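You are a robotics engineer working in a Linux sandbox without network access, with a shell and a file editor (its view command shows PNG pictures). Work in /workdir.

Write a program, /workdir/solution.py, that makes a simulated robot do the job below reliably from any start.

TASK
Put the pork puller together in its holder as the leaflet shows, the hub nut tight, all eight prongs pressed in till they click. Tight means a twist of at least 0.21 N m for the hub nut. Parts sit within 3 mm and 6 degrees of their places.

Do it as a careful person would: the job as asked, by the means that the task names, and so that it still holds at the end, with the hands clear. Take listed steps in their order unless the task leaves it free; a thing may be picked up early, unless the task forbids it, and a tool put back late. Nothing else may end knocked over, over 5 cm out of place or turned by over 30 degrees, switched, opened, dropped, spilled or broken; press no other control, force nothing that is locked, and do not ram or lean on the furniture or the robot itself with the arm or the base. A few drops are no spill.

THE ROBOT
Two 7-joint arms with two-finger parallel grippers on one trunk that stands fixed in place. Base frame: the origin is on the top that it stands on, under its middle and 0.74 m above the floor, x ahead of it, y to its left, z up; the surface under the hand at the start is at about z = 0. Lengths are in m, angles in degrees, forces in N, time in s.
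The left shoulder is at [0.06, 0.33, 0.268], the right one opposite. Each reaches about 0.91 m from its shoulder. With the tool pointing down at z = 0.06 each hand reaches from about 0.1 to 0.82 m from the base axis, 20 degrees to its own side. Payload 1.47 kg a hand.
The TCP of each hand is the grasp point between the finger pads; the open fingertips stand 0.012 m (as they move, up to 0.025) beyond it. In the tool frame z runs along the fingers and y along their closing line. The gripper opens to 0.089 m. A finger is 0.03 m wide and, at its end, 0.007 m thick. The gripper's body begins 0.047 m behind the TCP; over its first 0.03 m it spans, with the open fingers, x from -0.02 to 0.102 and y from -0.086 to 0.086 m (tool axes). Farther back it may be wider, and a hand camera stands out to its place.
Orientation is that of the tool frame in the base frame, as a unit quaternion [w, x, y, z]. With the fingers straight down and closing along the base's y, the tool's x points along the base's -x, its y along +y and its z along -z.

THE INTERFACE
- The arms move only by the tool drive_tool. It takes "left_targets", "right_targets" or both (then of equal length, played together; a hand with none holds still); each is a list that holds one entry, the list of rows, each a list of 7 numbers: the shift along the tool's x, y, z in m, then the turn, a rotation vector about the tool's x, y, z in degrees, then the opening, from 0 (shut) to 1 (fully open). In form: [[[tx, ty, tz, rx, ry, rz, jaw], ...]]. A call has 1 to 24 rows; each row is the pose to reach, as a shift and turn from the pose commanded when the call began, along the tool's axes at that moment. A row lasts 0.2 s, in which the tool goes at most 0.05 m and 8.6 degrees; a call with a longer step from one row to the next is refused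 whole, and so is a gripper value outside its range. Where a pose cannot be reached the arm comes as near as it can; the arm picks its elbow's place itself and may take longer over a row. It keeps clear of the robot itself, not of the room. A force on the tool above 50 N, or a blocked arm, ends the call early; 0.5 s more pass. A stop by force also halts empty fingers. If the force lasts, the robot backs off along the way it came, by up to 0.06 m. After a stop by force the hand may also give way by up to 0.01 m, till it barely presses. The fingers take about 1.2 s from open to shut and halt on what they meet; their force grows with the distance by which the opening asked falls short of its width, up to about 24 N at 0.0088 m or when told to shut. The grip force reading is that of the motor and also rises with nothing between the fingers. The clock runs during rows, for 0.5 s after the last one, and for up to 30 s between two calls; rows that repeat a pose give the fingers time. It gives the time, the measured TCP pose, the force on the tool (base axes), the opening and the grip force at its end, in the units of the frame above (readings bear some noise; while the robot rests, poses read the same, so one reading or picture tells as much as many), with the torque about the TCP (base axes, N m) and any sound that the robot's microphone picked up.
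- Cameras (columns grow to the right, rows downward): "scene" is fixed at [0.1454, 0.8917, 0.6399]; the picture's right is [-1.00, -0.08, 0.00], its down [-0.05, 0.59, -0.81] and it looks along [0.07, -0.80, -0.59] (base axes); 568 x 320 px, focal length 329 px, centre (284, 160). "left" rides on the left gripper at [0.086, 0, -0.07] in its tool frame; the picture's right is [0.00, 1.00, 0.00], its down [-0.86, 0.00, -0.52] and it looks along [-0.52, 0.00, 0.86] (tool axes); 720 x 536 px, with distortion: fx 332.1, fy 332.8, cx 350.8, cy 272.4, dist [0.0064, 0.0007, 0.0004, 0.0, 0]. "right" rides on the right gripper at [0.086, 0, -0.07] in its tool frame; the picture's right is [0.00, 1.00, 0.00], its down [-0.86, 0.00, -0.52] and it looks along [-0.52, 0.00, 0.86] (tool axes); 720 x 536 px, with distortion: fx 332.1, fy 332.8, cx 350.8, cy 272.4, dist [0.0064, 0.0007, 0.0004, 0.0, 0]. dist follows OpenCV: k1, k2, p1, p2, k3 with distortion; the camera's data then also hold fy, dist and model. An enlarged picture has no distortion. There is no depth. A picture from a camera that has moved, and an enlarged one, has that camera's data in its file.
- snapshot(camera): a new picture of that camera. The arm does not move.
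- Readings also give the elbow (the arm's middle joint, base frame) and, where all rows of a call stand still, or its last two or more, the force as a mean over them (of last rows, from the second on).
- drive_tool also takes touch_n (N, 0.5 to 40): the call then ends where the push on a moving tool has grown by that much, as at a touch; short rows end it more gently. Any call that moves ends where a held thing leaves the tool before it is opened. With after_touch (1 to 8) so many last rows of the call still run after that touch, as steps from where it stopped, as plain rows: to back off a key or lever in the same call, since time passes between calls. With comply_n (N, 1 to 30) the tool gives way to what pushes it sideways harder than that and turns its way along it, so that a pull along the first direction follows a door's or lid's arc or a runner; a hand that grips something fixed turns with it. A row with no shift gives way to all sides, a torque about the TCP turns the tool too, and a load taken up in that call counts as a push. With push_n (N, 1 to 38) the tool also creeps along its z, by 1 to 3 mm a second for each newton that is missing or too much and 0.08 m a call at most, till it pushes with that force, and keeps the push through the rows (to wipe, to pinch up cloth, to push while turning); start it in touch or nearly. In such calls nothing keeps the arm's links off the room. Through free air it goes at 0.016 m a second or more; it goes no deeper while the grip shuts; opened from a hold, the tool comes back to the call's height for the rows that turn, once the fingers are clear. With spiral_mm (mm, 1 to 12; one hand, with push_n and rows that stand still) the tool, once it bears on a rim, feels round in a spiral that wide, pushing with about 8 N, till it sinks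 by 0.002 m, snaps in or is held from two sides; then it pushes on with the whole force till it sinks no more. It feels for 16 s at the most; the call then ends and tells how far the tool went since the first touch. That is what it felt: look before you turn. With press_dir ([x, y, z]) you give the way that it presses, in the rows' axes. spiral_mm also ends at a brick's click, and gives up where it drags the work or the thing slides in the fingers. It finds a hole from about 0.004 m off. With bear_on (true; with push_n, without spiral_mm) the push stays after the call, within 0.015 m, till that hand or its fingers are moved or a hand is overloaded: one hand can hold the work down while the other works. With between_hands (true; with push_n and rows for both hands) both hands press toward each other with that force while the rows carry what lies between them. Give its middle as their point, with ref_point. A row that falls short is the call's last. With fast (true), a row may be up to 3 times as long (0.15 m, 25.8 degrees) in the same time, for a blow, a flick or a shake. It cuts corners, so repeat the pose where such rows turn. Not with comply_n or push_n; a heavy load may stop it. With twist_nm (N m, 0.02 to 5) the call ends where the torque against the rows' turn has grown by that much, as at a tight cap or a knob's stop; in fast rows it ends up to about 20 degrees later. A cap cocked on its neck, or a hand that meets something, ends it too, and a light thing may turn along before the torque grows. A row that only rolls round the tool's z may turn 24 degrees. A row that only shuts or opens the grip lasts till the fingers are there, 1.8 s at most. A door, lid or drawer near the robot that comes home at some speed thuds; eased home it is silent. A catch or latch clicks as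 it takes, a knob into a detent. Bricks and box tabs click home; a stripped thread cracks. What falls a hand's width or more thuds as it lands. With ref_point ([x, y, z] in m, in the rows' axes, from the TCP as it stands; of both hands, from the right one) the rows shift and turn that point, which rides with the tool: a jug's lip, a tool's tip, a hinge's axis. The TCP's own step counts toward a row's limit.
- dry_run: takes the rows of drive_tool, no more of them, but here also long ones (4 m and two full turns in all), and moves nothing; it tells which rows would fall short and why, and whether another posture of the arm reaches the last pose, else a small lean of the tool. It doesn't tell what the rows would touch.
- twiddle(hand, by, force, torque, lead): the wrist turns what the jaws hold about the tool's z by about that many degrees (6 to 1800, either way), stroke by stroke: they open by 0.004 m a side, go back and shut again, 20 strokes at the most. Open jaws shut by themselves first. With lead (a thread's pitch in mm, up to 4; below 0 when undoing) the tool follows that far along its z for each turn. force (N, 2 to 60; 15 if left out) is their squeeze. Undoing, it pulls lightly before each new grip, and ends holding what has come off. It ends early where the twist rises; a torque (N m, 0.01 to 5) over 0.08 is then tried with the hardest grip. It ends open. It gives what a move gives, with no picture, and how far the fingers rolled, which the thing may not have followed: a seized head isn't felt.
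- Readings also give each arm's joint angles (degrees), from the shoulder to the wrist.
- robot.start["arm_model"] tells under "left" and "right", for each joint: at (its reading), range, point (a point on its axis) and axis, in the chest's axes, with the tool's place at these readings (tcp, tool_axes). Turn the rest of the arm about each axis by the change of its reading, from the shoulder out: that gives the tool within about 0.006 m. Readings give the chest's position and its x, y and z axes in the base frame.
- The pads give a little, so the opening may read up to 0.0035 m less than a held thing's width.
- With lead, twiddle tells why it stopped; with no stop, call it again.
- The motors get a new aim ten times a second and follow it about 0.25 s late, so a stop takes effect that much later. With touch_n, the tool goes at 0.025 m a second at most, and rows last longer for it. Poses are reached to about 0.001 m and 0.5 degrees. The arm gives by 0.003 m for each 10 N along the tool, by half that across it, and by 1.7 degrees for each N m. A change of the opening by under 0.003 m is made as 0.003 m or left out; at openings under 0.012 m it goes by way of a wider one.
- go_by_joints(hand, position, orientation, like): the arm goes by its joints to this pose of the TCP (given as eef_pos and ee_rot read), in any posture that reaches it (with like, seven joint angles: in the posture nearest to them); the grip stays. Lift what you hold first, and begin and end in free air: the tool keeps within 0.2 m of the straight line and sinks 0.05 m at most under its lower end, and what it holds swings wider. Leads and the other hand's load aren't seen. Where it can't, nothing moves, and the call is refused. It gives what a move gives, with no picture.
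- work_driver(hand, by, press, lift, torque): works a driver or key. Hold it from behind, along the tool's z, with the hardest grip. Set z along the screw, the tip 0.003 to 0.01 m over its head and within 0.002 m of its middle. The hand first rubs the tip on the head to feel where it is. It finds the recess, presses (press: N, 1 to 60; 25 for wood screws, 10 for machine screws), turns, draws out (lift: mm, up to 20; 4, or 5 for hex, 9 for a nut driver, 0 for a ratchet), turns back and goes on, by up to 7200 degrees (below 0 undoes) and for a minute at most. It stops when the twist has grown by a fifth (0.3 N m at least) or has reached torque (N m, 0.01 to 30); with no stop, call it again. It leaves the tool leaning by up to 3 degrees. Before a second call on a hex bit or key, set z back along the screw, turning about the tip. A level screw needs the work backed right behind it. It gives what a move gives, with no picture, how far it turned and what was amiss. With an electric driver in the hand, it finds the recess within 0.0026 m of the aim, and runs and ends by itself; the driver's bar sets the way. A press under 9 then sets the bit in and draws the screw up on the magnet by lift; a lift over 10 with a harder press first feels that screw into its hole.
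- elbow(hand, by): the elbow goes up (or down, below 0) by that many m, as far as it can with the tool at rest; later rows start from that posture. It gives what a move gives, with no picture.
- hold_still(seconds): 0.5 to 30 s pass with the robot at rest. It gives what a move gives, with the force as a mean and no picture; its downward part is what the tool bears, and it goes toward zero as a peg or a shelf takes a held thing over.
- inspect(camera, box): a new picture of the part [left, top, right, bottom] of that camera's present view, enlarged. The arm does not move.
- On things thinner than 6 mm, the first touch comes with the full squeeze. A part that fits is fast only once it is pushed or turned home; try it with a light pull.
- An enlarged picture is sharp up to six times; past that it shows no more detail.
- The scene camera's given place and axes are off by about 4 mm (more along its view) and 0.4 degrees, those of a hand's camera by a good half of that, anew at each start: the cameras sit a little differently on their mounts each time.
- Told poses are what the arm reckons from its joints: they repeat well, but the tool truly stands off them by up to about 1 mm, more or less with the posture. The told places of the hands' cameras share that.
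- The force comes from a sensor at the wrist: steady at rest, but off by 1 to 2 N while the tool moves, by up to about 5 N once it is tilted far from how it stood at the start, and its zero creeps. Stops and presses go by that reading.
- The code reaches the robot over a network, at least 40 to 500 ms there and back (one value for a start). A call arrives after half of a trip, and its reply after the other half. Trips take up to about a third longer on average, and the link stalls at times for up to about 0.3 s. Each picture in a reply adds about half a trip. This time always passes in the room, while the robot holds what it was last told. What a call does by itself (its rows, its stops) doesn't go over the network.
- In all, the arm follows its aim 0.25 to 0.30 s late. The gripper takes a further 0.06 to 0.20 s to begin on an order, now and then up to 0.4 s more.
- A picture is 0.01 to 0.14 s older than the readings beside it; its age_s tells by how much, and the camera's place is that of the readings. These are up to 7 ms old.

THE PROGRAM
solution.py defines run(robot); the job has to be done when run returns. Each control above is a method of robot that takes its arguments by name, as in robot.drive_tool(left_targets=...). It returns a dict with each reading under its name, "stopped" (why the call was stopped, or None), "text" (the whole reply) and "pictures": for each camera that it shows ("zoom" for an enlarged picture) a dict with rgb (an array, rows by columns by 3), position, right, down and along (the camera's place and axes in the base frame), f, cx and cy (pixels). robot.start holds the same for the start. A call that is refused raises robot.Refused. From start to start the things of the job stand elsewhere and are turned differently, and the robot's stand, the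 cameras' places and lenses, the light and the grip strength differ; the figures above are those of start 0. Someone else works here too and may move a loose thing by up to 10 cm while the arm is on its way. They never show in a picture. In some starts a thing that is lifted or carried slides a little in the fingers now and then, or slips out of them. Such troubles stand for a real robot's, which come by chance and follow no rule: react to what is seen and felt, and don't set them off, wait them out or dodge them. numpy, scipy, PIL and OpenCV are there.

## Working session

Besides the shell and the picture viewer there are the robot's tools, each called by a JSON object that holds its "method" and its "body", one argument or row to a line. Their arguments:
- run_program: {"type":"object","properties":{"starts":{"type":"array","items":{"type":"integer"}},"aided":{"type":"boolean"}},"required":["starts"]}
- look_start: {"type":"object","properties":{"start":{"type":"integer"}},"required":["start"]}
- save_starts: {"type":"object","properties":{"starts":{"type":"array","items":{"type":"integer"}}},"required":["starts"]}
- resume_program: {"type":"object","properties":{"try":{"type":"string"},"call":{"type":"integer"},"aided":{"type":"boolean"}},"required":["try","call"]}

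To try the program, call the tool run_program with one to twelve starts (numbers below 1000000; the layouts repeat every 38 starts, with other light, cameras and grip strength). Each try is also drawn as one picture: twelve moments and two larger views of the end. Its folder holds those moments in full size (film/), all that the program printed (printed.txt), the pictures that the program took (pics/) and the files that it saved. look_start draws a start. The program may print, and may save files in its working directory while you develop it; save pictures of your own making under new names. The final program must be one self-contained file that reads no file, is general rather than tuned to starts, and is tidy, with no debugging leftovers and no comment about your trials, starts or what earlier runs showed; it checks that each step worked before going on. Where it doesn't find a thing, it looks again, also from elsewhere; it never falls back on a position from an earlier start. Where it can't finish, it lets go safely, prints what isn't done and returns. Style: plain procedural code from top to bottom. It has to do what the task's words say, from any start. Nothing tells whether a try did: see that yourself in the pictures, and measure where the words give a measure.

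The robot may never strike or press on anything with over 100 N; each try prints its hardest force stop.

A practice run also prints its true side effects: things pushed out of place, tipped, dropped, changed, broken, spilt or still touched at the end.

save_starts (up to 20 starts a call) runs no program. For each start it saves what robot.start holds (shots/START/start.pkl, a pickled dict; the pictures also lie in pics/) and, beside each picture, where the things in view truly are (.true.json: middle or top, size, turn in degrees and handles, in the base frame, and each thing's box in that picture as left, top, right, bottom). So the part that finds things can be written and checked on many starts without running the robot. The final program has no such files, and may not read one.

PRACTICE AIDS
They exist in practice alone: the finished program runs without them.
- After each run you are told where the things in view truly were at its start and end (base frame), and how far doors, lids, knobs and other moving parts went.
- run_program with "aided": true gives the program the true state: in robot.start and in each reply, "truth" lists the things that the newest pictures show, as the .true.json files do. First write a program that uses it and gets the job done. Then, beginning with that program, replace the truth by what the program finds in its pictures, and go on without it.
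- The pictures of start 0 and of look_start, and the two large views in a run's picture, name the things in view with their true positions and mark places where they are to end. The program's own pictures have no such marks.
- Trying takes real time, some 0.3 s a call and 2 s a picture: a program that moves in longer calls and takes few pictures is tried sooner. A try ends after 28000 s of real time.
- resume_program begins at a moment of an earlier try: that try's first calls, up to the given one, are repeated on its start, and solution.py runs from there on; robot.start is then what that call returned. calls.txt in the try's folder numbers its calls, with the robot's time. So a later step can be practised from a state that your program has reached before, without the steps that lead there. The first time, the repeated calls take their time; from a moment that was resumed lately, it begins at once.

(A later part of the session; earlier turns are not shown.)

View /workdir/dev/m0.png

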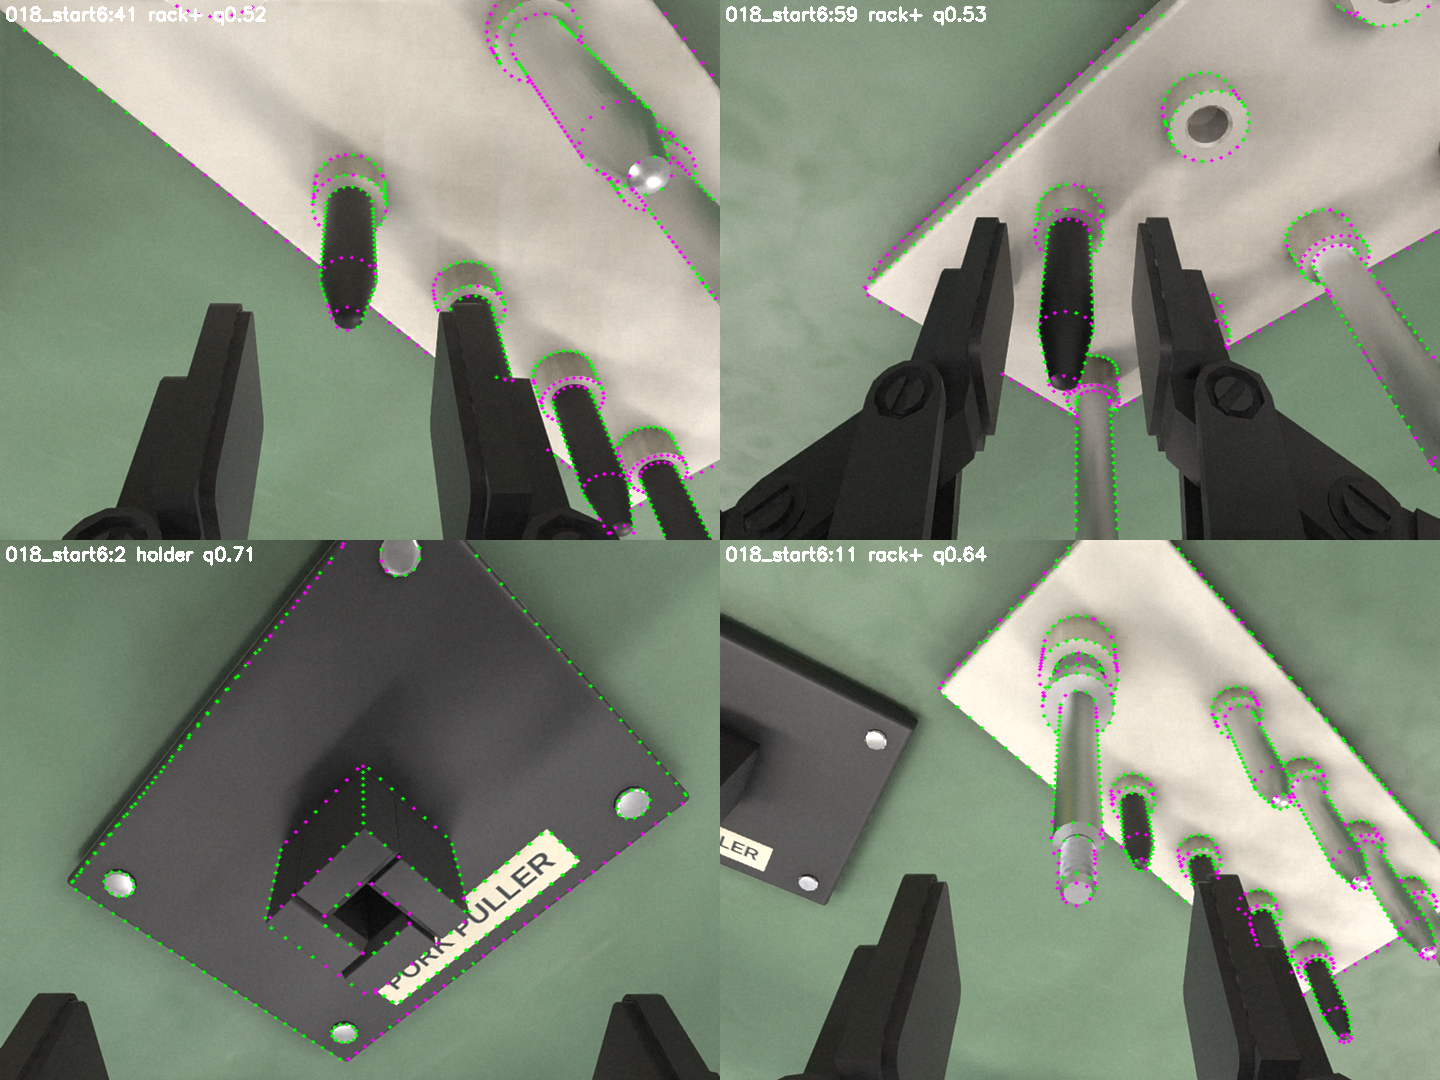

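```bash
cd /workdir; ls; ls src dev runs; wc -l src/*.py dev/*.py; cat src/a_head.py src/b_shapes.py
```

```text
dev
pics
runs
shots
solution.py
src
start0
dev:
base.py
build.sh
bundle.py
d1.py
d2.py
d3.py
d4.py
d5.py
d6.py
dims.py
holder0.py
holder1.py
holders.json
holders.py
hooks.py
kin.py
lg.sh
lib.py
m0.png
m1.png
m2.png
mont.py
plans.py
pr.sh
probe1.py
res.sh
showfit.py
sv.py
vis0.py

runs:
002_start1
004_start0
005_start0
006_start0
007_start0
008_start0
009_start0
010_start0
011_start39
011_start40
011_start43
012_start38
012_start42
012_start45
012_start48
012_start50
012_start55
012_start59
012_start66
012_start67
012_start74
013_start1
014_start1
015_start1
016_start1
016_start6
017_start0
017_start1
017_start10
017_start21
017_start28
017_start6
018_start6

src:
a_head.py
b_shapes.py
c_fit.py
d_find.py
e_move.py
f_task.py
   83 src/a_head.py
   47 src/b_shapes.py
  222 src/c_fit.py
  116 src/d_find.py
  297 src/e_move.py
  413 src/f_task.py
   60 dev/base.py
   61 dev/bundle.py
    9 dev/d1.py
   22 dev/d2.py
   30 dev/d3.py
   26 dev/d4.py
   18 dev/d5.py
    8 dev/d6.py
   19 dev/dims.py
   24 dev/holder0.py
   15 dev/holder1.py
   17 dev/holders.py
   67 dev/hooks.py
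   29 dev/kin.py
   68 dev/lib.py
   12 dev/mont.py
   27 dev/plans.py
   27 dev/probe1.py
   20 dev/showfit.py
    7 dev/sv.py
   53 dev/vis0.py
 1797 total
"""Assembles the pork puller in its holder: shaft, guard, sleeve, disc, nut, short and long prongs.

The hand cameras find the parts by colour and measure them by fitting the outlines of their shapes.
A pose is a pair (position, axes); shapes are written in mm, everything else is in m and degrees.
"""
from types import SimpleNamespace

import cv2
import numpy as np
from scipy.optimize import least_squares
from scipy.spatial.transform import Rotation

MM = 1e-3
UP = np.array([0.0, 0.0, 1.0])


# ---------------------------------------------------------------- geometry

def turn(vector):
    return Rotation.from_rotvec(vector, degrees=True).as_matrix()


def turn_of(axes):
    return Rotation.from_matrix(axes).as_rotvec(degrees=True)


def wrap(angle, period=360):
    return (angle + period / 2) % period - period / 2


def heading(vector):
    return np.degrees(np.arctan2(vector[1], vector[0]))


def length(vector):
    return np.linalg.norm(vector, axis=-1)


def standing(x, y, z=0.0, yaw=0.0):
    return np.array([x, y, z], float), turn(UP * yaw)


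def yaw_of(pose):
    return heading(pose[1][:, 0])


def tilt_of(pose):
    return np.degrees(np.arccos(np.clip(pose[1][2, 2], -1, 1)))


def to_base(pose, points):
    return np.asarray(points) @ pose[1].T + pose[0]


def to_local(pose, points):
    return (np.asarray(points) - pose[0]) @ pose[1]


def chain(first, second):
    return to_base(first, second[0]), first[1] @ second[1]


def inverse(pose):
    return -pose[0] @ pose[1], pose[1].T


# ---------------------------------------------------------------- shapes

def turned(outer, inner=(), at=(0, 0)):
    """A round solid, given by (radius, height) points of its outside and of its bore."""
    return dict(at=np.array([*at, 0]) * MM, outer=np.array(outer) * MM, inner=np.array(inner).reshape(-1, 2) * MM)


def block(x, y, z):
    low, high = np.array([x, y, z]).T * MM
    return dict(low=low, high=high)


def set_at(shape, place):
    """The shape moved by so many mm."""
    return [{key: value + np.array(place) * MM if key in ('at', 'low', 'high') else value for key, value in solid.items()}
            for solid in shape]


def prong_shape(height):
    return [turned([(3.9, 0), (4.5, 0.6), (4.5, 10), (6, 10), (6, height - 14), (2.9, height - 0.9), (0, height)])]


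def around(radius, angle):
    return radius * np.cos(np.radians(angle)), radius * np.sin(np.radians(angle))


SOCKETS = {'short': [around(39, 45 + 90 * k) for k in range(4)], 'long': [around(56, 90 * k) for k in range(4)]}
RACK_PLACES = {'shaft': (-102.5, 0, 14)}
RACK_PLACES.update({f'{kind} prong {k + 1}': (48 * k - 37.5, y, 15)
                    for kind, y in (('short', -30), ('long', 30)) for k in range(4)})
PRONGS = [name for name in RACK_PLACES if 'prong' in name]
SHAPES = {
    'holder': [block((-58, 58), (-74, 74), (0, 12)), block((-18, 18), (-18, 18), (12, 51.5)),
               block((-8.4, 8.4), (-8.4, 8.4), (51.5, 51.5)), block((-52, -36), (-40, 40), (12.1, 12.1)),
               *[turned([(4.6, 13.3)], at=(x, y)) for x in (-47, 47) for y in (-62, 62)]],
    'rack': [block((-132.5, 132.5), (-55, 55), (0, 13)),
             turned([(14.6, 13), (14.6, 44)], [(9.5, 44)], RACK_PLACES['shaft'][:2]),
             *[turned([(9.4, 13), (9.4, 25)], at=RACK_PLACES[name][:2]) for name in PRONGS]],
    'leaflet': [block((-210, 210), (0, 0), (0, 320))],
    'shaft': [block((-6, 6), (-6, 6), (1.5, 44.5)),
              turned([(6, 44.5), (6, 50), (12, 50), (12, 58), (6, 58), (6, 137.8), (4, 140.5), (4, 154), (3, 156)])],
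    'guard': [turned([(16, 3.3), (16, 22)], [(6.4, 22)]),
              turned([(78, 0), (78, 9.3)], [(6.4, 0), (6.4, 3.3), (75, 3.3), (75, 9.3)])],
    'sleeve': [turned([(12, 0), (12, 36)], [(7.4, 0), (6.4, 1), (6.4, 35), (7.4, 36)])],
    'disc': [turned([(68, 0), (68, 4), (14, 4), (14, 23.7)], [(6.4, 0), (6.4, 23.7)]),
             *[turned([(9, 4), (9, 15)], [(4.8, 14), (5.8, 15)], at) for ring in SOCKETS.values() for at in ring]],
    'nut': [turned([(14, 0), (14, 18)], [(4.3, 0), (4.3, 18)])],
    **{name: prong_shape(56 if 'short' in name else 78) for name in PRONGS},
}
LEAFLET_LEAN = turn([-33, 0, 0])
BASES = {'left': np.array([0.06, 0.33, 0]), 'right': np.array([0.06, -0.33, 0])}


def fingertip(opening):
    """How far the fingertips stand beyond the TCP at this opening."""
    return 0.025 - 0.013 * ((opening - 0.015) / 0.074) ** 2


def finger_shape(opening):
    gap, tip = opening / 2 / MM, fingertip(opening) / MM
    layers = ((16, 7.5, tip - 46, tip), (9, 15, tip - 46, tip - 9), (16, 34, tip - 72, tip - 43))
    return [block((-half, half), sorted((side * gap, side * (gap + thick))), (back, front))
            for side in (-1, 1) for half, thick, back, front in layers]
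```

```bash
cd /workdir; cat src/c_fit.py src/d_find.py
```

```text
def inside(shape, points, margin):
    """Which of the points lie in the shape when it is grown by the margin."""
    found = np.zeros(points.shape[:-1], bool)
    for solid in shape:
        if 'low' in solid:
            found |= ((points > solid['low'] - margin) & (points < solid['high'] + margin)).all(-1)
            continue
        outer, inner = solid['outer'], solid['inner']
        r, z = np.hypot(points[..., 0] - solid['at'][0], points[..., 1] - solid['at'][1]), points[..., 2] - solid['at'][2]
        near = (z > outer[0, 1] - margin) & (z < outer[-1, 1] + margin) & (r < outer[:, 0].max() + margin)
        r, height = r[near], z[near]
        hit = r < np.interp(height, outer[:, 1], outer[:, 0]) + margin
        if len(inner):
            hit &= r > np.interp(height, inner[:, 1], inner[:, 0]) - margin
        found[near] |= hit
    return found


def line_points(start, end, spacing):
    """Points along a line, each followed by the line's direction."""
    step = np.subtract(end, start)
    count = int(round(length(step) / spacing))
    along = (np.arange(count)[:, None] + 0.5) / max(count, 1)
    return np.hstack([start + along * step, np.tile(step / max(length(step), 1e-9), (count, 1))])


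def ring_points(middle, radius, spacing):
    angle = np.linspace(0, 2 * np.pi, max(8, int(2 * np.pi * radius / spacing)), endpoint=False)
    cos, sin, zero = np.cos(angle), np.sin(angle), 0 * angle
    return np.hstack([middle + radius * np.c_[cos, sin, zero], np.c_[-sin, cos, zero]])


def shape_edges(shape, eye, spacing):
    """Creases and silhouettes of a shape seen from the eye, in the shape's frame."""
    edges = []
    for solid in shape:
        if 'low' in solid:
            corners = np.array([solid['low'], solid['high']])
            for axis in range(3):
                for i, j in ((0, 0), (0, 1), (1, 0), (1, 1)):
                    ends = corners.copy()
                    ends[:, axis - 1], ends[:, axis - 2] = corners[i, axis - 1], corners[j, axis - 2]
                    edges.append(line_points(*ends, 2 * spacing))
            continue
        at, outer = solid['at'], solid['outer']
        edges += [ring_points(at + UP * z, r, spacing) for r, z in np.vstack([outer, solid['inner']]) if r > 0]
        sight = eye - at
            if z1 - z0 > spacing:
                cosine = (r0 + (r1 - r0) * (sight[2] - z0) / (z1 - z0)) / length(sight[:2])
                for side in (-1, 1) if abs(cosine) < 1 else ():
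                    out = turn(UP * (heading(sight) + side * np.degrees(np.arccos(cosine))))[:, 0]
                    edges.append(line_points(at + out * r0 + UP * z0, at + out * r1 + UP * z1, spacing))
    return np.vstack(edges)


def unhidden(points, eye, bodies):
    """Which of the points can be seen from the eye past the bodies, pairs of shape and pose."""
    ways = (eye - points) / length(eye - points)[:, None]
    steps = np.r_[0.3, 0.6, 1, 1.5, np.arange(2, 30, 1.5), np.arange(30, 330, 5)] * MM
    rays = points[:, None] + steps[:, None] * ways[:, None]
    clear = np.ones(len(points), bool)
    for shape, pose in bodies:
        clear[clear] = ~inside(shape, to_local(pose, rays[clear]), -0.1 * MM).any(1)
    return clear


# ---------------------------------------------------------------- measuring in pictures

def project(view, points):
    local = to_local(view.pose, points)
    flat = local[..., :2] / np.maximum(local[..., 2:], 1e-3)
    flat = flat * (1 + view.bulge * (flat ** 2).sum(-1, keepdims=True))
    return flat * view.focal + view.centre


def in_picture(view, pixels):
    return ((pixels > 3) & (pixels < np.array(view.rgb.shape[1::-1]) - 4)).all(-1)


def sample(image, pixels):
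    pixels = np.asarray(pixels, np.float32)
    return cv2.remap(image, pixels[..., 0], pixels[..., 1], cv2.INTER_LINEAR, borderMode=cv2.BORDER_REPLICATE)


def prepare(view):
    """Adds a smoothed picture, its noise and a field of edge directions that ignores contrast."""
    view.smooth = cv2.GaussianBlur(np.sqrt(view.rgb.astype(np.float32) + 8), (0, 0), 1.0)
    gx, gy = (cv2.Sobel(view.smooth, cv2.CV_32F, *order, scale=0.125) for order in ((1, 0), (0, 1)))
    xx, yy, xy = (gx * gx).sum(2), (gy * gy).sum(2), (gx * gy).sum(2)
    view.noise = max(float(np.sqrt(np.median(xx + yy))), 0.012)
    view.field = np.dstack([xx - yy, 2 * xy]) / (xx + yy + (3 * view.noise) ** 2)[..., None]
    return view


def visible_edges(view, shape, pose, others=()):
    """Points on the edges of a placed shape that the view shows, and the edges' normals in the picture."""
    eye = view.pose[0]
    spacing = max(1.0 * MM, 7 * length(pose[0] - eye) / view.focal[0])
    edges = shape_edges(shape, to_local(pose, eye), min(spacing, 4 * MM))
    points, ways = to_base(pose, edges[:, :3]), edges[:, 3:] @ pose[1].T
    keep = in_picture(view, project(view, points))
    keep[keep] = unhidden(points[keep], eye, [(shape, pose), *view.screens, *others])
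    points, ways = points[keep], ways[keep]
    along = project(view, points + ways * 1e-4) - project(view, points)
    return points, along[:, ::-1] * [1, -1] / (length(along)[:, None] + 1e-12)


def edge_offsets(view, pixels, normals, reach):
    """For each pixel, how far along its normal the best edge lies, and how clear that edge is (0 to 1)."""
    steps = np.arange(-reach - 1, reach + 1.01, 0.5)
    across = pixels[:, None] + steps[:, None] * normals[:, None]
    along = (normals[:, ::-1] * [1, -1])[:, None]
    profile = sum(sample(view.smooth, across + side * along) for side in (-2, 0, 2)) / 3
    slope = length(profile[:, 2:] - profile[:, :-2]) / view.noise
    steps = steps[1:-1]
    peak = (slope[:, 1:-1] >= slope[:, :-2]) & (slope[:, 1:-1] >= slope[:, 2:])
    merit = peak * slope[:, 1:-1] / (slope[:, 1:-1] + 3) * (1 - 0.5 * (steps[1:-1] / reach) ** 2)
    best, rows = merit.argmax(1) + 1, np.arange(len(pixels))
    before, top, after = slope[rows, best - 1], slope[rows, best], slope[rows, best + 1]
    offsets = steps[best] + np.clip(0.25 * (before - after) / np.minimum(before - 2 * top + after, -1e-6), -0.5, 0.5)
    return offsets, peak[rows, best - 1] * top ** 2 / (top ** 2 + 6)


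def doubled(normals):
    return np.c_[normals[:, 0] ** 2 - normals[:, 1] ** 2, 2 * normals[:, 0] * normals[:, 1]].astype(np.float32)


def edges_met(view, pixels, normals):
    """For each pixel, how surely an edge passes through it across its normal (0 to 1)."""
    offsets, clear = edge_offsets(view, pixels, normals, 2)
    field = sample(view.field, (pixels + offsets[:, None] * normals)[None])[0]
    return clear * (abs(offsets) < 1.2) * ((field * doubled(normals)).sum(1) > 0.8 * length(field))


def pixel_slopes(pixels_at, values, spread):
    """The pixels at the values, and how they move with each value per unit of its spread."""
    pixels = pixels_at(values)
    nudges = np.diag(spread * 1e-3)
    slopes = [[(moved - here) * 1e3 for moved, here in zip(pixels_at(values + nudge), pixels)] for nudge in nudges]
    return pixels, [np.stack(of_view, -1) for of_view in zip(*slopes)]


def settle(views, normals, pixels_at, values, spread, reaches=(5, 3, 2, 2)):
    """Moves the values, kept near zero by their spread, till the model's pixels lie on edges.

    Returns them with the share of the model's edge points that are met.
    """
    for reach in reaches:
        pixels, slopes = pixel_slopes(pixels_at, values, spread)
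        offsets, clear = np.hstack([edge_offsets(*found, reach) for found in zip(views, pixels, normals)])
        rates = np.einsum('nik,ni->nk', np.vstack(slopes), np.vstack(normals))
        prior, step = values / np.maximum(spread, 1e-12), np.zeros(len(values))
        for _ in range(6):
            weights = 0.2 * clear / (1 + ((offsets - rates @ step) / (0.3 * reach)) ** 2)
            weighted = rates.T * weights
            step = np.linalg.solve(weighted @ rates + np.eye(len(values)), weighted @ offsets - prior)
        values = values + step * spread
    met = np.hstack([edges_met(*found) for found in zip(views, pixels_at(values), normals)])
    return values, float(met.sum() / (len(met) + 10))


def grid_starts(views, normals, pixels_at, search):
    """The few best values on a grid that spans the search range, and the grid's pitch in pixels."""
    pixels, slopes = pixel_slopes(pixels_at, 0 * search, search)
    spans = np.percentile(abs(np.einsum('nik,ni->nk', np.vstack(slopes), np.vstack(normals))), 85, axis=0)
    pitch = 2.0
    while np.prod(2 * (spans // pitch) + 1) > 12000:
        pitch *= 1.15
    ticks = [np.linspace(-1, 1, 2 * int(n) + 1) if n else [0] for n in spans // pitch]
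    grid = np.stack(np.meshgrid(*ticks), -1).reshape(-1, len(search)).astype(np.float32)
    support = 0
    for view, here, slope, normal in zip(views, pixels, slopes, normals):
        few = slice(None, None, len(here) // 300 + 1)
        moved = (grid @ slope[few].reshape(-1, len(search)).T.astype(np.float32)).reshape(len(grid), -1, 2)
        field = sample(cv2.GaussianBlur(view.field, (0, 0), 0.5 * pitch), moved + here[few].astype(np.float32))
        support = support + field.reshape(len(grid), -1) @ doubled(normal[few]).ravel()
    starts = []
    for _ in range(3):
        starts.append(grid[support.argmax()])
        support[(abs(grid - starts[-1]) * spans < 2.5 * pitch).all(1)] = -np.inf
    return [start * search for start in starts], pitch


def shifted(pose, values, frame):
    """The pose after a shift and a turn (six values) along and about the axes of the frame."""
    spin = turn(frame[1] @ values[3:])
    return frame[0] + frame[1] @ values[:3] + spin @ (pose[0] - frame[0]), spin @ pose[1]


def fit(views, shape, pose, spread, search=None, frame=None, others=()):
    """Fits a shape to the views from a rough pose; returns the pose and the share of its edges that are met.

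    Spread (how far each value is free) and search (how far it is scanned) are three shifts in mm and three
    turns in degrees, in the frame, which is upright at the pose unless given.
    """
    units = np.array([MM, MM, MM, 1, 1, 1])
    frame = frame or (pose[0], np.eye(3))

    def model(start):
        placed = shifted(pose, start, frame)
        found = [(view, *visible_edges(view, shape, placed, others)) for view in views]
        found = [(view, to_local(placed, points), normals) for view, points, normals in found if len(points) > 15]

        def pixels_at(values):
            moved = shifted(pose, values, frame)
            return [project(view, to_base(moved, points)) for view, points, _ in found]
        return [view for view, _, _ in found], [normals for _, _, normals in found], pixels_at

    starts, pitch = [np.zeros(6)], 4
    if search is not None and (seen := model(starts[0]))[0]:
        found, pitch = grid_starts(*seen, np.array(search) * units)
        starts += found
    best = np.zeros(6), 0.0
    for start in starts:
        seen = model(start)
        if seen[0]:
            result = settle(*seen, start, np.array(spread) * units, (np.ceil(pitch) + 2, 4, 3, 2, 2))
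            best = max(best, result, key=lambda entry: entry[1])
    return shifted(pose, best[0], frame), best[1]


# ---------------------------------------------------------------- finding things by colour

def colour_masks(view):
    """Masks of the table's green, the parts' colours, and of all that the fingers leave in sight."""
    logs = np.log(cv2.GaussianBlur(view.rgb.astype(np.float32), (0, 0), 1.0) + 4)
    red, blue = logs[..., 0] - logs[..., 1], logs[..., 2] - logs[..., 1]
    seen = np.ones(red.shape, np.uint8)
    seen[-20:] = 0
    for shape, pose in view.screens:
        for solid in shape:
            corners = np.stack(np.meshgrid(*zip(solid['low'], solid['high'])), -1).reshape(-1, 3)
            cv2.fillConvexPoly(seen, cv2.convexHull(project(view, to_base(pose, corners)).astype(np.int32)), 0)
    greenish = (red + blue < -0.2) & (red < 0.03) & (blue > -0.55)
    table = (np.median(red[greenish]), np.median(blue[greenish])) if greenish.mean() > 0.05 else (-0.15, -0.23)
    red, blue = red - table[0], blue - table[1]
    masks = {'seen': cv2.erode(seen, np.ones((11, 11))) > 0,
             'green': (red + blue < 0.2) & (abs(red - blue) < 0.2),
             'red': (red > 0.4) & (blue > -0.1),
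             'yellow': (red > 0.18) & (blue < -0.28)}
    masks['grey'] = ~(masks['green'] | masks['red'] | masks['yellow'])
    return {colour: (mask & masks['seen']).astype(np.float32) for colour, mask in masks.items()}


CELL = 4 * MM
MAP = np.stack(np.meshgrid(np.arange(-0.2, 0.85, CELL), np.arange(-1, 1, CELL), [8 * MM], indexing='ij'), -1)[:, :, 0]


def table_map(views):
    """The views' colour masks laid on the table; green seen from anywhere beats what hides it from elsewhere."""
    layers = dict.fromkeys(views[0].masks, 0)
    for view in views:
        pixels = project(view, MAP)
        for colour, mask in view.masks.items():
            layers[colour] = np.maximum(layers[colour], sample(mask, pixels) * in_picture(view, pixels))
    return {colour: layer if colour in ('green', 'seen') else layer * (1 - layers['green'])
            for colour, layer in layers.items()}


def footprint_guesses(layers, colour, reach_of, yaws):
    """The best few places and yaws for a patch of a colour with green around it.

    reach_of(x, y) tells how many mm a point of the thing's frame lies outside the patch (nan: no matter).
    """
    ticks = np.arange(-62, 63) * CELL
    offsets = np.stack(np.meshgrid(ticks, ticks, [0], indexing='ij'), -1)[:, :, 0]
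    best, best_yaw = np.full(MAP.shape[:2], -1.0), np.zeros(MAP.shape[:2])
    for yaw in yaws:
        local = offsets @ turn(UP * yaw) / MM
        reach = reach_of(local[..., 0], local[..., 1])
        patch, rim = (reach < -2) & (reach > -40), (reach > 4) & (reach < 24)
        score = (cv2.filter2D(layers[colour] - layers['green'], -1, patch / patch.sum())
                 + cv2.filter2D(layers['green'] - layers[colour], -1, rim / rim.sum()))
        best_yaw[score > best] = yaw
        best = np.maximum(best, score)
    for base in BASES.values():
        best[length(MAP - base) < 0.09] = -1
    guesses = []
    least = max(0.6, 0.75 * best.max())
    while len(guesses) < 3 and best.max() > least:
        cell = np.unravel_index(best.argmax(), best.shape)
        guesses.append((*MAP[cell][:2], best_yaw[cell]))
        best[length(MAP - MAP[cell]) < 0.06] = -1
    return guesses


def on_plane(view, pixel, height):
    way = view.pose[1] @ np.r_[(pixel - view.centre) / view.focal, 1]
    return view.pose[0] + way * (height - view.pose[0][2]) / min(way[2], -0.05)


def yellow_spots(view, height):
    """The middles of small yellow patches with table around them."""
    count, labels, _, middles = cv2.connectedComponentsWithStats(view.masks['yellow'].astype(np.uint8))
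    spots = []
    for label in range(1, count):
        patch, spot = (labels == label).astype(np.uint8), on_plane(view, middles[label], height)
        area = patch.sum() * (length(spot - view.pose[0]) / view.focal[0] / MM) ** 2
        rim = cv2.dilate(patch, np.ones((15, 15))) > cv2.dilate(patch, np.ones((7, 7)))
        if 200 < area < 3500 and view.masks['green'][rim].mean() > 0.3:
            spots.append(spot)
    return spots


def rough_poses(name, views):
    """Poses that the colours suggest for a thing, each with the range (mm, degrees) to search around it."""
    if name in ('sleeve', 'nut'):
        height = SHAPES[name][0]['outer'][-1, 1] * 0.6
        return [(standing(*spot[:2]), 8, 0) for view in views for spot in yellow_spots(view, height)]
    layers = table_map(views)
    if name in ('guard', 'disc'):
        colour, radius, yaws = ('red', 78, [0]) if name == 'guard' else ('grey', 68, [0, 30, 60])
        guesses = footprint_guesses(layers, colour, lambda x, y: np.hypot(x, y) - radius, [0])
        return [(standing(x, y, 0, yaw), 12, 15 * (name == 'disc')) for x, y, _ in guesses for yaw in yaws]
    if name == 'leaflet':
        guesses = footprint_guesses(layers, 'grey', lambda x, y: np.where(y < 40, np.maximum(abs(x) - 210, -y), np.nan),
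                                    range(-135, -44, 3))
        return [(chain(standing(x, y, 0, yaw), (0 * UP, LEAFLET_LEAN)), 30, 4) for x, y, yaw in guesses]
    half = SHAPES[name][0]['high'] / MM
    guesses = footprint_guesses(layers, 'grey', lambda x, y: np.maximum(abs(x) - half[0], abs(y) - half[1]),
                                range(0, 180, 5))
    return [(standing(x, y, 0, yaw + flip), 12, 6) for x, y, yaw in guesses for flip in (0, 180)]


def candidates(name, shape, views, others=()):
    """Poses of a thing that fit the views, with their merit, the best first."""
    found = []
    for pose, shift, spin in rough_poses(name, views):
        ranges = [shift, shift, 0, 0, 0, spin]
        counts = np.array([len(visible_edges(view, shape, pose, others)[0]) for view in views])
        fits = [fit([views[k]], shape, pose, ranges, ranges, others=others) for k in np.argsort(-counts)[:2]]
        weights = np.sort(counts)[::-1][:2] + 1
        merits = np.array([merit for _, merit in fits])
        found.append((fits[np.argmax(merits * weights)][0], merits @ weights / weights.sum()))
    return sorted(found, key=lambda entry: -entry[1])
```

```bash
cd /workdir; cat src/e_move.py
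```

```text
# ---------------------------------------------------------------- the robot

job = SimpleNamespace()
FULL_OPENING = 0.0888
SHOULDER = 0.268
PACE = 0.04
OUTWARD = {'left': 1, 'right': -1}
RESTING_JOINTS = [-55, -11, 0, 105, 0, 85, 0]


class Setback(Exception):
    """A step went wrong in a way that a fresh attempt may mend."""


def measured(hand):
    w, x, y, z = job.reading[hand + '_ee_rot']
    return job.reading[hand + '_eef_pos'] + job.offset[hand], Rotation.from_quat([x, y, z, w]).as_matrix()


def opening_of(hand):
    return job.reading[hand + '_opening']


def raised(pose, height):
    return pose[0] + UP * height, pose[1]


def note_reply(reply):
    job.reading = reply
    job.heard += [line for line in reply['text'].split('\n') if line.startswith('heard')]
    log_reply(reply)  #D


def in_rows(last, path):
    """The path with poses put in, so that no step is longer than a row may be."""
    stops = []
    for pose in path:
        shift, spin = pose[0] - last[0], turn_of(pose[1] @ last[1].T)
        count = int(max(length(shift) / PACE, length(spin) / 8)) + 1
        stops += [(last[0] + shift * k / count, turn(spin * k / count) @ last[1]) for k in range(1, count + 1)]
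        last = pose
    return stops


def drive(hand, path, **options):
    """Moves the tool along straight lines through the poses. Tells whether it came to the end."""
    while path:
        path = in_rows(job.aim[hand], path)
        stops, path = path[:24], path[24:]
        steps = [chain(inverse(job.aim[hand]), stop) for stop in stops]
        rows = [[*shift, *turn_of(axes), job.jaw[hand]] for shift, axes in steps]
        note_reply(job.robot.drive_tool(**{hand + '_targets': [np.round(rows, 6).tolist()]}, **options))
        aim, real = stops[-1], measured(hand)
        error, twist = real[0] - aim[0], turn_of(real[1] @ aim[1].T)
        arrived = not job.reading['stopped'] and length(error) < 6 * MM and length(twist) < 3
        log_drive(hand, aim, error, twist, len(rows), options)  #D
        share = 0.5 if arrived else 1
        job.aim[hand] = aim[0] + share * error, turn(share * twist) @ aim[1]
        if job.held and opening_of(hand) < GRIPS[job.held].width - 5 * MM:
            name, job.held = job.held, None
            raise Setback(f'the {name} slipped out of the fingers')
        if not arrived:
            return False
    return True


def trim(hand, pose, point):
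    """Drives to the pose, and again till the tool's point that matters is well in place."""
    for _ in range(4):
        drive(hand, [pose])
        if length((to_base(measured(hand), to_local(pose, point)) - point)[:2]) < 0.45 * MM:
            break


def set_fingers(hand, opening):
    job.jaw[hand] = min(opening / FULL_OPENING, 1)
    if abs(opening_of(hand) - opening) > 2 * MM:
        note_reply(job.robot.drive_tool(**{hand + '_targets': [[[0, 0, 0, 0, 0, 0, job.jaw[hand]]]]}))


def told_camera(picture):
    left, _, right = np.linalg.svd(np.array([picture['right'], picture['down'], picture['along']]).T)
    return np.array(picture['position']), left @ right


def make_view(hand, picture):
    position, axes = told_camera(picture)
    return prepare(SimpleNamespace(
        rgb=picture['rgb'], pose=chain((position + job.offset[hand], axes), job.mount_error[hand]),
        focal=np.array([picture['f'], picture.get('fy', picture['f'])]), bulge=picture.get('dist', [0])[0],
        centre=np.array([picture['cx'], picture['cy']]) - 0.5,
        screens=[(finger_shape(opening_of(hand)), measured(hand))]))


def wide_view(hand):
    view = make_view(hand, job.robot.snapshot(camera=hand)['pictures'][hand])
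    view.masks = colour_masks(view)
    return view


def close_view(hand, points, margin):
    """An enlarged picture of the points with a margin (m) around them."""
    mount, focal, centre, size = job.camera[hand]
    local = to_local(chain(measured(hand), mount), np.reshape(points, (-1, 3)))
    pixels, reach = local[:, :2] / local[:, 2:] * focal + centre, margin / local[:, 2:] * focal
    low, high = np.clip((pixels - reach).min(0), 0, size), np.clip((pixels + reach).max(0), 0, size)
    finest = max(1 / 6, 0.2 * MM * focal / local[:, 2].min())
    half = size / 2 * min(max(*((high - low) / size), finest), 0.95)
    middle = np.clip((low + high) / 2, half, size - half)
    box = [int(value) for value in (*(middle - half), *(middle + half))]
    return make_view(hand, job.robot.inspect(camera=hand, box=box)['pictures']['zoom'])


# ---------------------------------------------------------------- keeping clear

ARM_BASE = [turned([(64, 0), (64, 12), (50, 12), (50, 170), (65, 170), (65, 340)])]
IDLE_ARM = [turned([(135, 120), (135, 650)])]
MAST = [turned([(62, 0), (62, 150)]), block((-250, 10), (-45, 45), (0, 700))]
HAND_BODY = [block((-20, 20), (-30, 30), (-77, -47)), block((-40, 40), (-58, 58), (-150, -77)),
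             block((20, 104), (-26, 26), (-120, -47))]


def distance(shape, points):
    """How far each point lies from the shape, with its bores filled."""
    gaps = []
    for solid in shape:
        if 'low' in solid:
            gaps.append(length(np.maximum(np.maximum(solid['low'] - points, points - solid['high']), 0)))
            continue
        local, outer = points - solid['at'], solid['outer']
        r, z = length(local[:, :2]), local[:, 2]
        gaps += [np.hypot(np.maximum(r - max(r0, r1), 0), z - np.clip(z, z0, z1))
                 for (r0, z0), (r1, z1) in zip(outer, outer[1:]) if z1 > z0]
    return np.min(gaps, axis=0)


def skin(shape, spacing):
    """Points on the outside of a shape."""
    points = []
    for solid in shape:
        if 'low' in solid:
            ticks = [np.linspace(low, high, int((high - low) / spacing) + 2)
                     for low, high in zip(solid['low'], solid['high'])]
            grid = np.stack(np.meshgrid(*ticks), -1).reshape(-1, 3)
            points.append(grid[((grid == solid['low']) | (grid == solid['high'])).any(1)])
        else:
            points += [ring_points(solid['at'] + UP * z, r, spacing)[:, :3] for r, z in solid['outer']]
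    return np.vstack(points)


def hand_skin(opening):
    return np.vstack([skin(finger_shape(opening), 9 * MM), skin(HAND_BODY, 14 * MM)])


def obstacles(hand, without=()):
    """All that the hand has to keep off: shape, pose, a radius that holds it, and the least gap to leave."""
    other = 'left' if hand == 'right' else 'right'
    origin = standing(0, 0)
    found = [(ARM_BASE, standing(*BASES[hand]), 0.36, 6 * MM), (MAST, origin, 0.8, 6 * MM),
             (ARM_BASE + IDLE_ARM, standing(*BASES[other]), 0.7, 6 * MM),
             ([block((-2000, 2000), (-2000, 2000), (-100, 0))], origin, 3, 2 * MM),
             ([block((720, 2000), (-2000, 2000), (0, 2000))], origin, 3, 10 * MM)]
    for name, pose in job.poses.items():
        if name == 'leaflet':
            found.append(([block((-210, 210), (0, 120), (0, 322))], pose, 0.42, 12 * MM))
        elif name not in without:
            found.append((SHAPES[name], pose, 0.17, 2 * MM))
    return found


def wrist_of(hand, pose):
    """The middle of the wrist, from the shoulder, and the arm's balls (middle and radius) next to the hand."""
    shoulder, along = BASES[hand] + UP * SHOULDER, pose[1][:, 2]
    inward = shoulder - pose[0] - along * ((shoulder - pose[0]) @ along)
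    wrist = pose[0] - 0.247 * along + 0.076 * inward / max(length(inward), 1e-6)
    span = length(wrist - shoulder)
    back = (shoulder - wrist) / span
    level = np.cross(back, UP)
    slope = np.degrees(np.arccos(np.clip((span ** 2 + 0.351 ** 2 - 0.298 ** 2) / (2 * span * 0.351), -1, 1)))
    forearm = turn(slope * level / max(length(level), 1e-6)) @ back
    balls = [pose[0] - along * k for k in (0.17, 0.21, 0.25)] + [wrist + forearm * k for k in (0, 0.06, 0.12, 0.18)]
    return span, np.array(balls)


def spare_room(hand, pose, points, things):
    """For each obstacle, the gap that is left beyond its least gap; last, the same for the arm's reach."""
    span, balls = wrist_of(hand, pose)
    cloud = np.vstack([to_base(pose, points), balls])
    radii = np.r_[np.zeros(len(points)), np.full(len(balls), 0.055)]
    room = np.full(len(things) + 1, 0.05)
    for k, (shape, place, size, least) in enumerate(things):
        near = length(cloud - place[0]) < size + radii + 0.03
        near[len(points):] &= shape is not ARM_BASE
        if near.any():
            room[k] = min((distance(shape, to_local(place, cloud[near])) - radii[near]).min() - least, 0.05)
    room[-1] = min(span - 0.15, 0.635 - span, (160 - abs(arm_terms(hand, pose)[5])) * MM, 0.05)
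    return room


def arm_terms(hand, pose):
    """The pose as bearing and radius about the arm's base, height, the tool's swing (two values) and its roll."""
    away = pose[0] - BASES[hand]
    axes = turn(-UP * heading(away)) @ pose[1] * [1, -1, -1]
    pivot = np.cross(UP, axes[:, 2])
    swing = pivot / max(length(pivot), 1e-9) * tilt_of((None, axes))
    return np.array([heading(away), length(away[:2]), away[2], *swing[:2], heading((turn(-swing) @ axes)[:, 0])])


def arm_pose(hand, terms):
    bearing, radius, height, swing_x, swing_y, roll = terms
    axes = turn(UP * bearing) @ turn([swing_x, swing_y, 0]) @ turn(UP * roll) * [1, -1, -1]
    return BASES[hand] + (*around(radius, bearing), height), axes


def route(hand, goal, height):
    """Poses that rise to the height, swing round the arm's base and come down to the goal."""
    ends = [arm_terms(hand, job.aim[hand]), arm_terms(hand, goal)]
    wound = job.reading[hand + '_joint angles'][6] * OUTWARD[hand]
    ends[0][5] = wound + wrap(ends[0][5] - wound)
    tops = [np.array([bearing, max(radius, min(0.1 + 0.7 * height, 0.22)) if height > z else radius, max(height, z), *rest])
            for bearing, radius, z, *rest in ends]
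    corners, poses = [ends[0], *tops, ends[1]], []
    for first, second in zip(corners, corners[1:]):
        change = abs(second - first)
        way = length([np.radians(change[0]) * max(first[1], second[1]), *change[1:3]])
        count = int(np.ceil(max(way / PACE, (change[0] + length(change[3:])) / 8) * 1.05))
        poses += [arm_pose(hand, first + (second - first) * k / count) for k in range(1, count + 1)]
    return poses or [goal]


def clear_route(hand, goal):
    """The lowest route on which the hand and what it holds pass all that is in the way."""
    things, points = obstacles(hand), hand_skin(opening_of(hand))
    if job.held:
        points = np.vstack([points, to_base(job.grip, skin(SHAPES[job.held], 9 * MM))])
    ends = [(pose[0], spare_room(hand, pose, points, things)) for pose in (job.aim[hand], goal)]
    best, best_slack = None, -np.inf
    for height in np.arange(min(job.aim[hand][0][2], goal[0][2], 0.4), 0.45, 0.02):
        path, slack = route(hand, goal, height), np.inf
        for pose in path:
            need = np.min([np.minimum(room - 2 * MM + 0.1 * length(pose[0] - at), 0.02) for at, room in ends], axis=0)
            need[-1] = min(need[-1], 0)
            slack = min(slack, (spare_room(hand, pose, points, things) - need).min())
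            if slack < best_slack:
                break
        if slack > best_slack:
            best, best_slack = path, slack
        if slack >= 0:
            break
    log(f'travel {hand} to {goal[0].round(3)} top {max(p[0][2] for p in best):.3f} slack {best_slack / MM:.1f}')  #D
    return best


def travel(hand, goal):
    """Takes the hand to the goal, and sets the elbow upright where it has sagged on the way."""
    for _ in range(2):
        arrived = drive(hand, clear_route(hand, goal))
        if not arrived and job.reading['stopped']:
            break
        if not arrived or abs(job.reading[hand + '_joint angles'][2]) > 30:
            note_reply(job.robot.elbow(hand=hand, by=0.2))
        if arrived:
            return
    job.mishaps.append((job.step, hand))
    raise Setback(f'the {hand} hand did not get where it was sent')


def lookout(hand, bearing):
    """A high pose with the camera looking straight down."""
    return arm_pose(hand, [bearing * OUTWARD[hand], 0.29, 0.37, 0, -31, 0])


def resting(hand):
    """A high pose at the arm's own side, with the elbow above the shoulder."""
    return arm_pose(hand, [55 * OUTWARD[hand], 0.42, 0.37, 0, 0, 0])


def reset_arm(hand):
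    """From high up, brings the arm to its resting pose in its plain posture."""
    position, axes = resting(hand)
    x, y, z, w = Rotation.from_matrix(axes).as_quat()
    note_reply(job.robot.go_by_joints(hand=hand, position=position.tolist(), orientation=[w, x, y, z], like=RESTING_JOINTS))
    job.aim[hand] = measured(hand)


def park(hand):
    if length(job.aim[hand][0] - resting(hand)[0]) > 0.02:
        travel(hand, resting(hand))
        if np.abs(np.subtract(job.reading[hand + '_joint angles'], RESTING_JOINTS)).max() > 15:
            reset_arm(hand)


def use(hand):
    """Parks the other arm, so that this one has the table to itself."""
    park('left' if hand == 'right' else 'right')
    job.hand = hand
```

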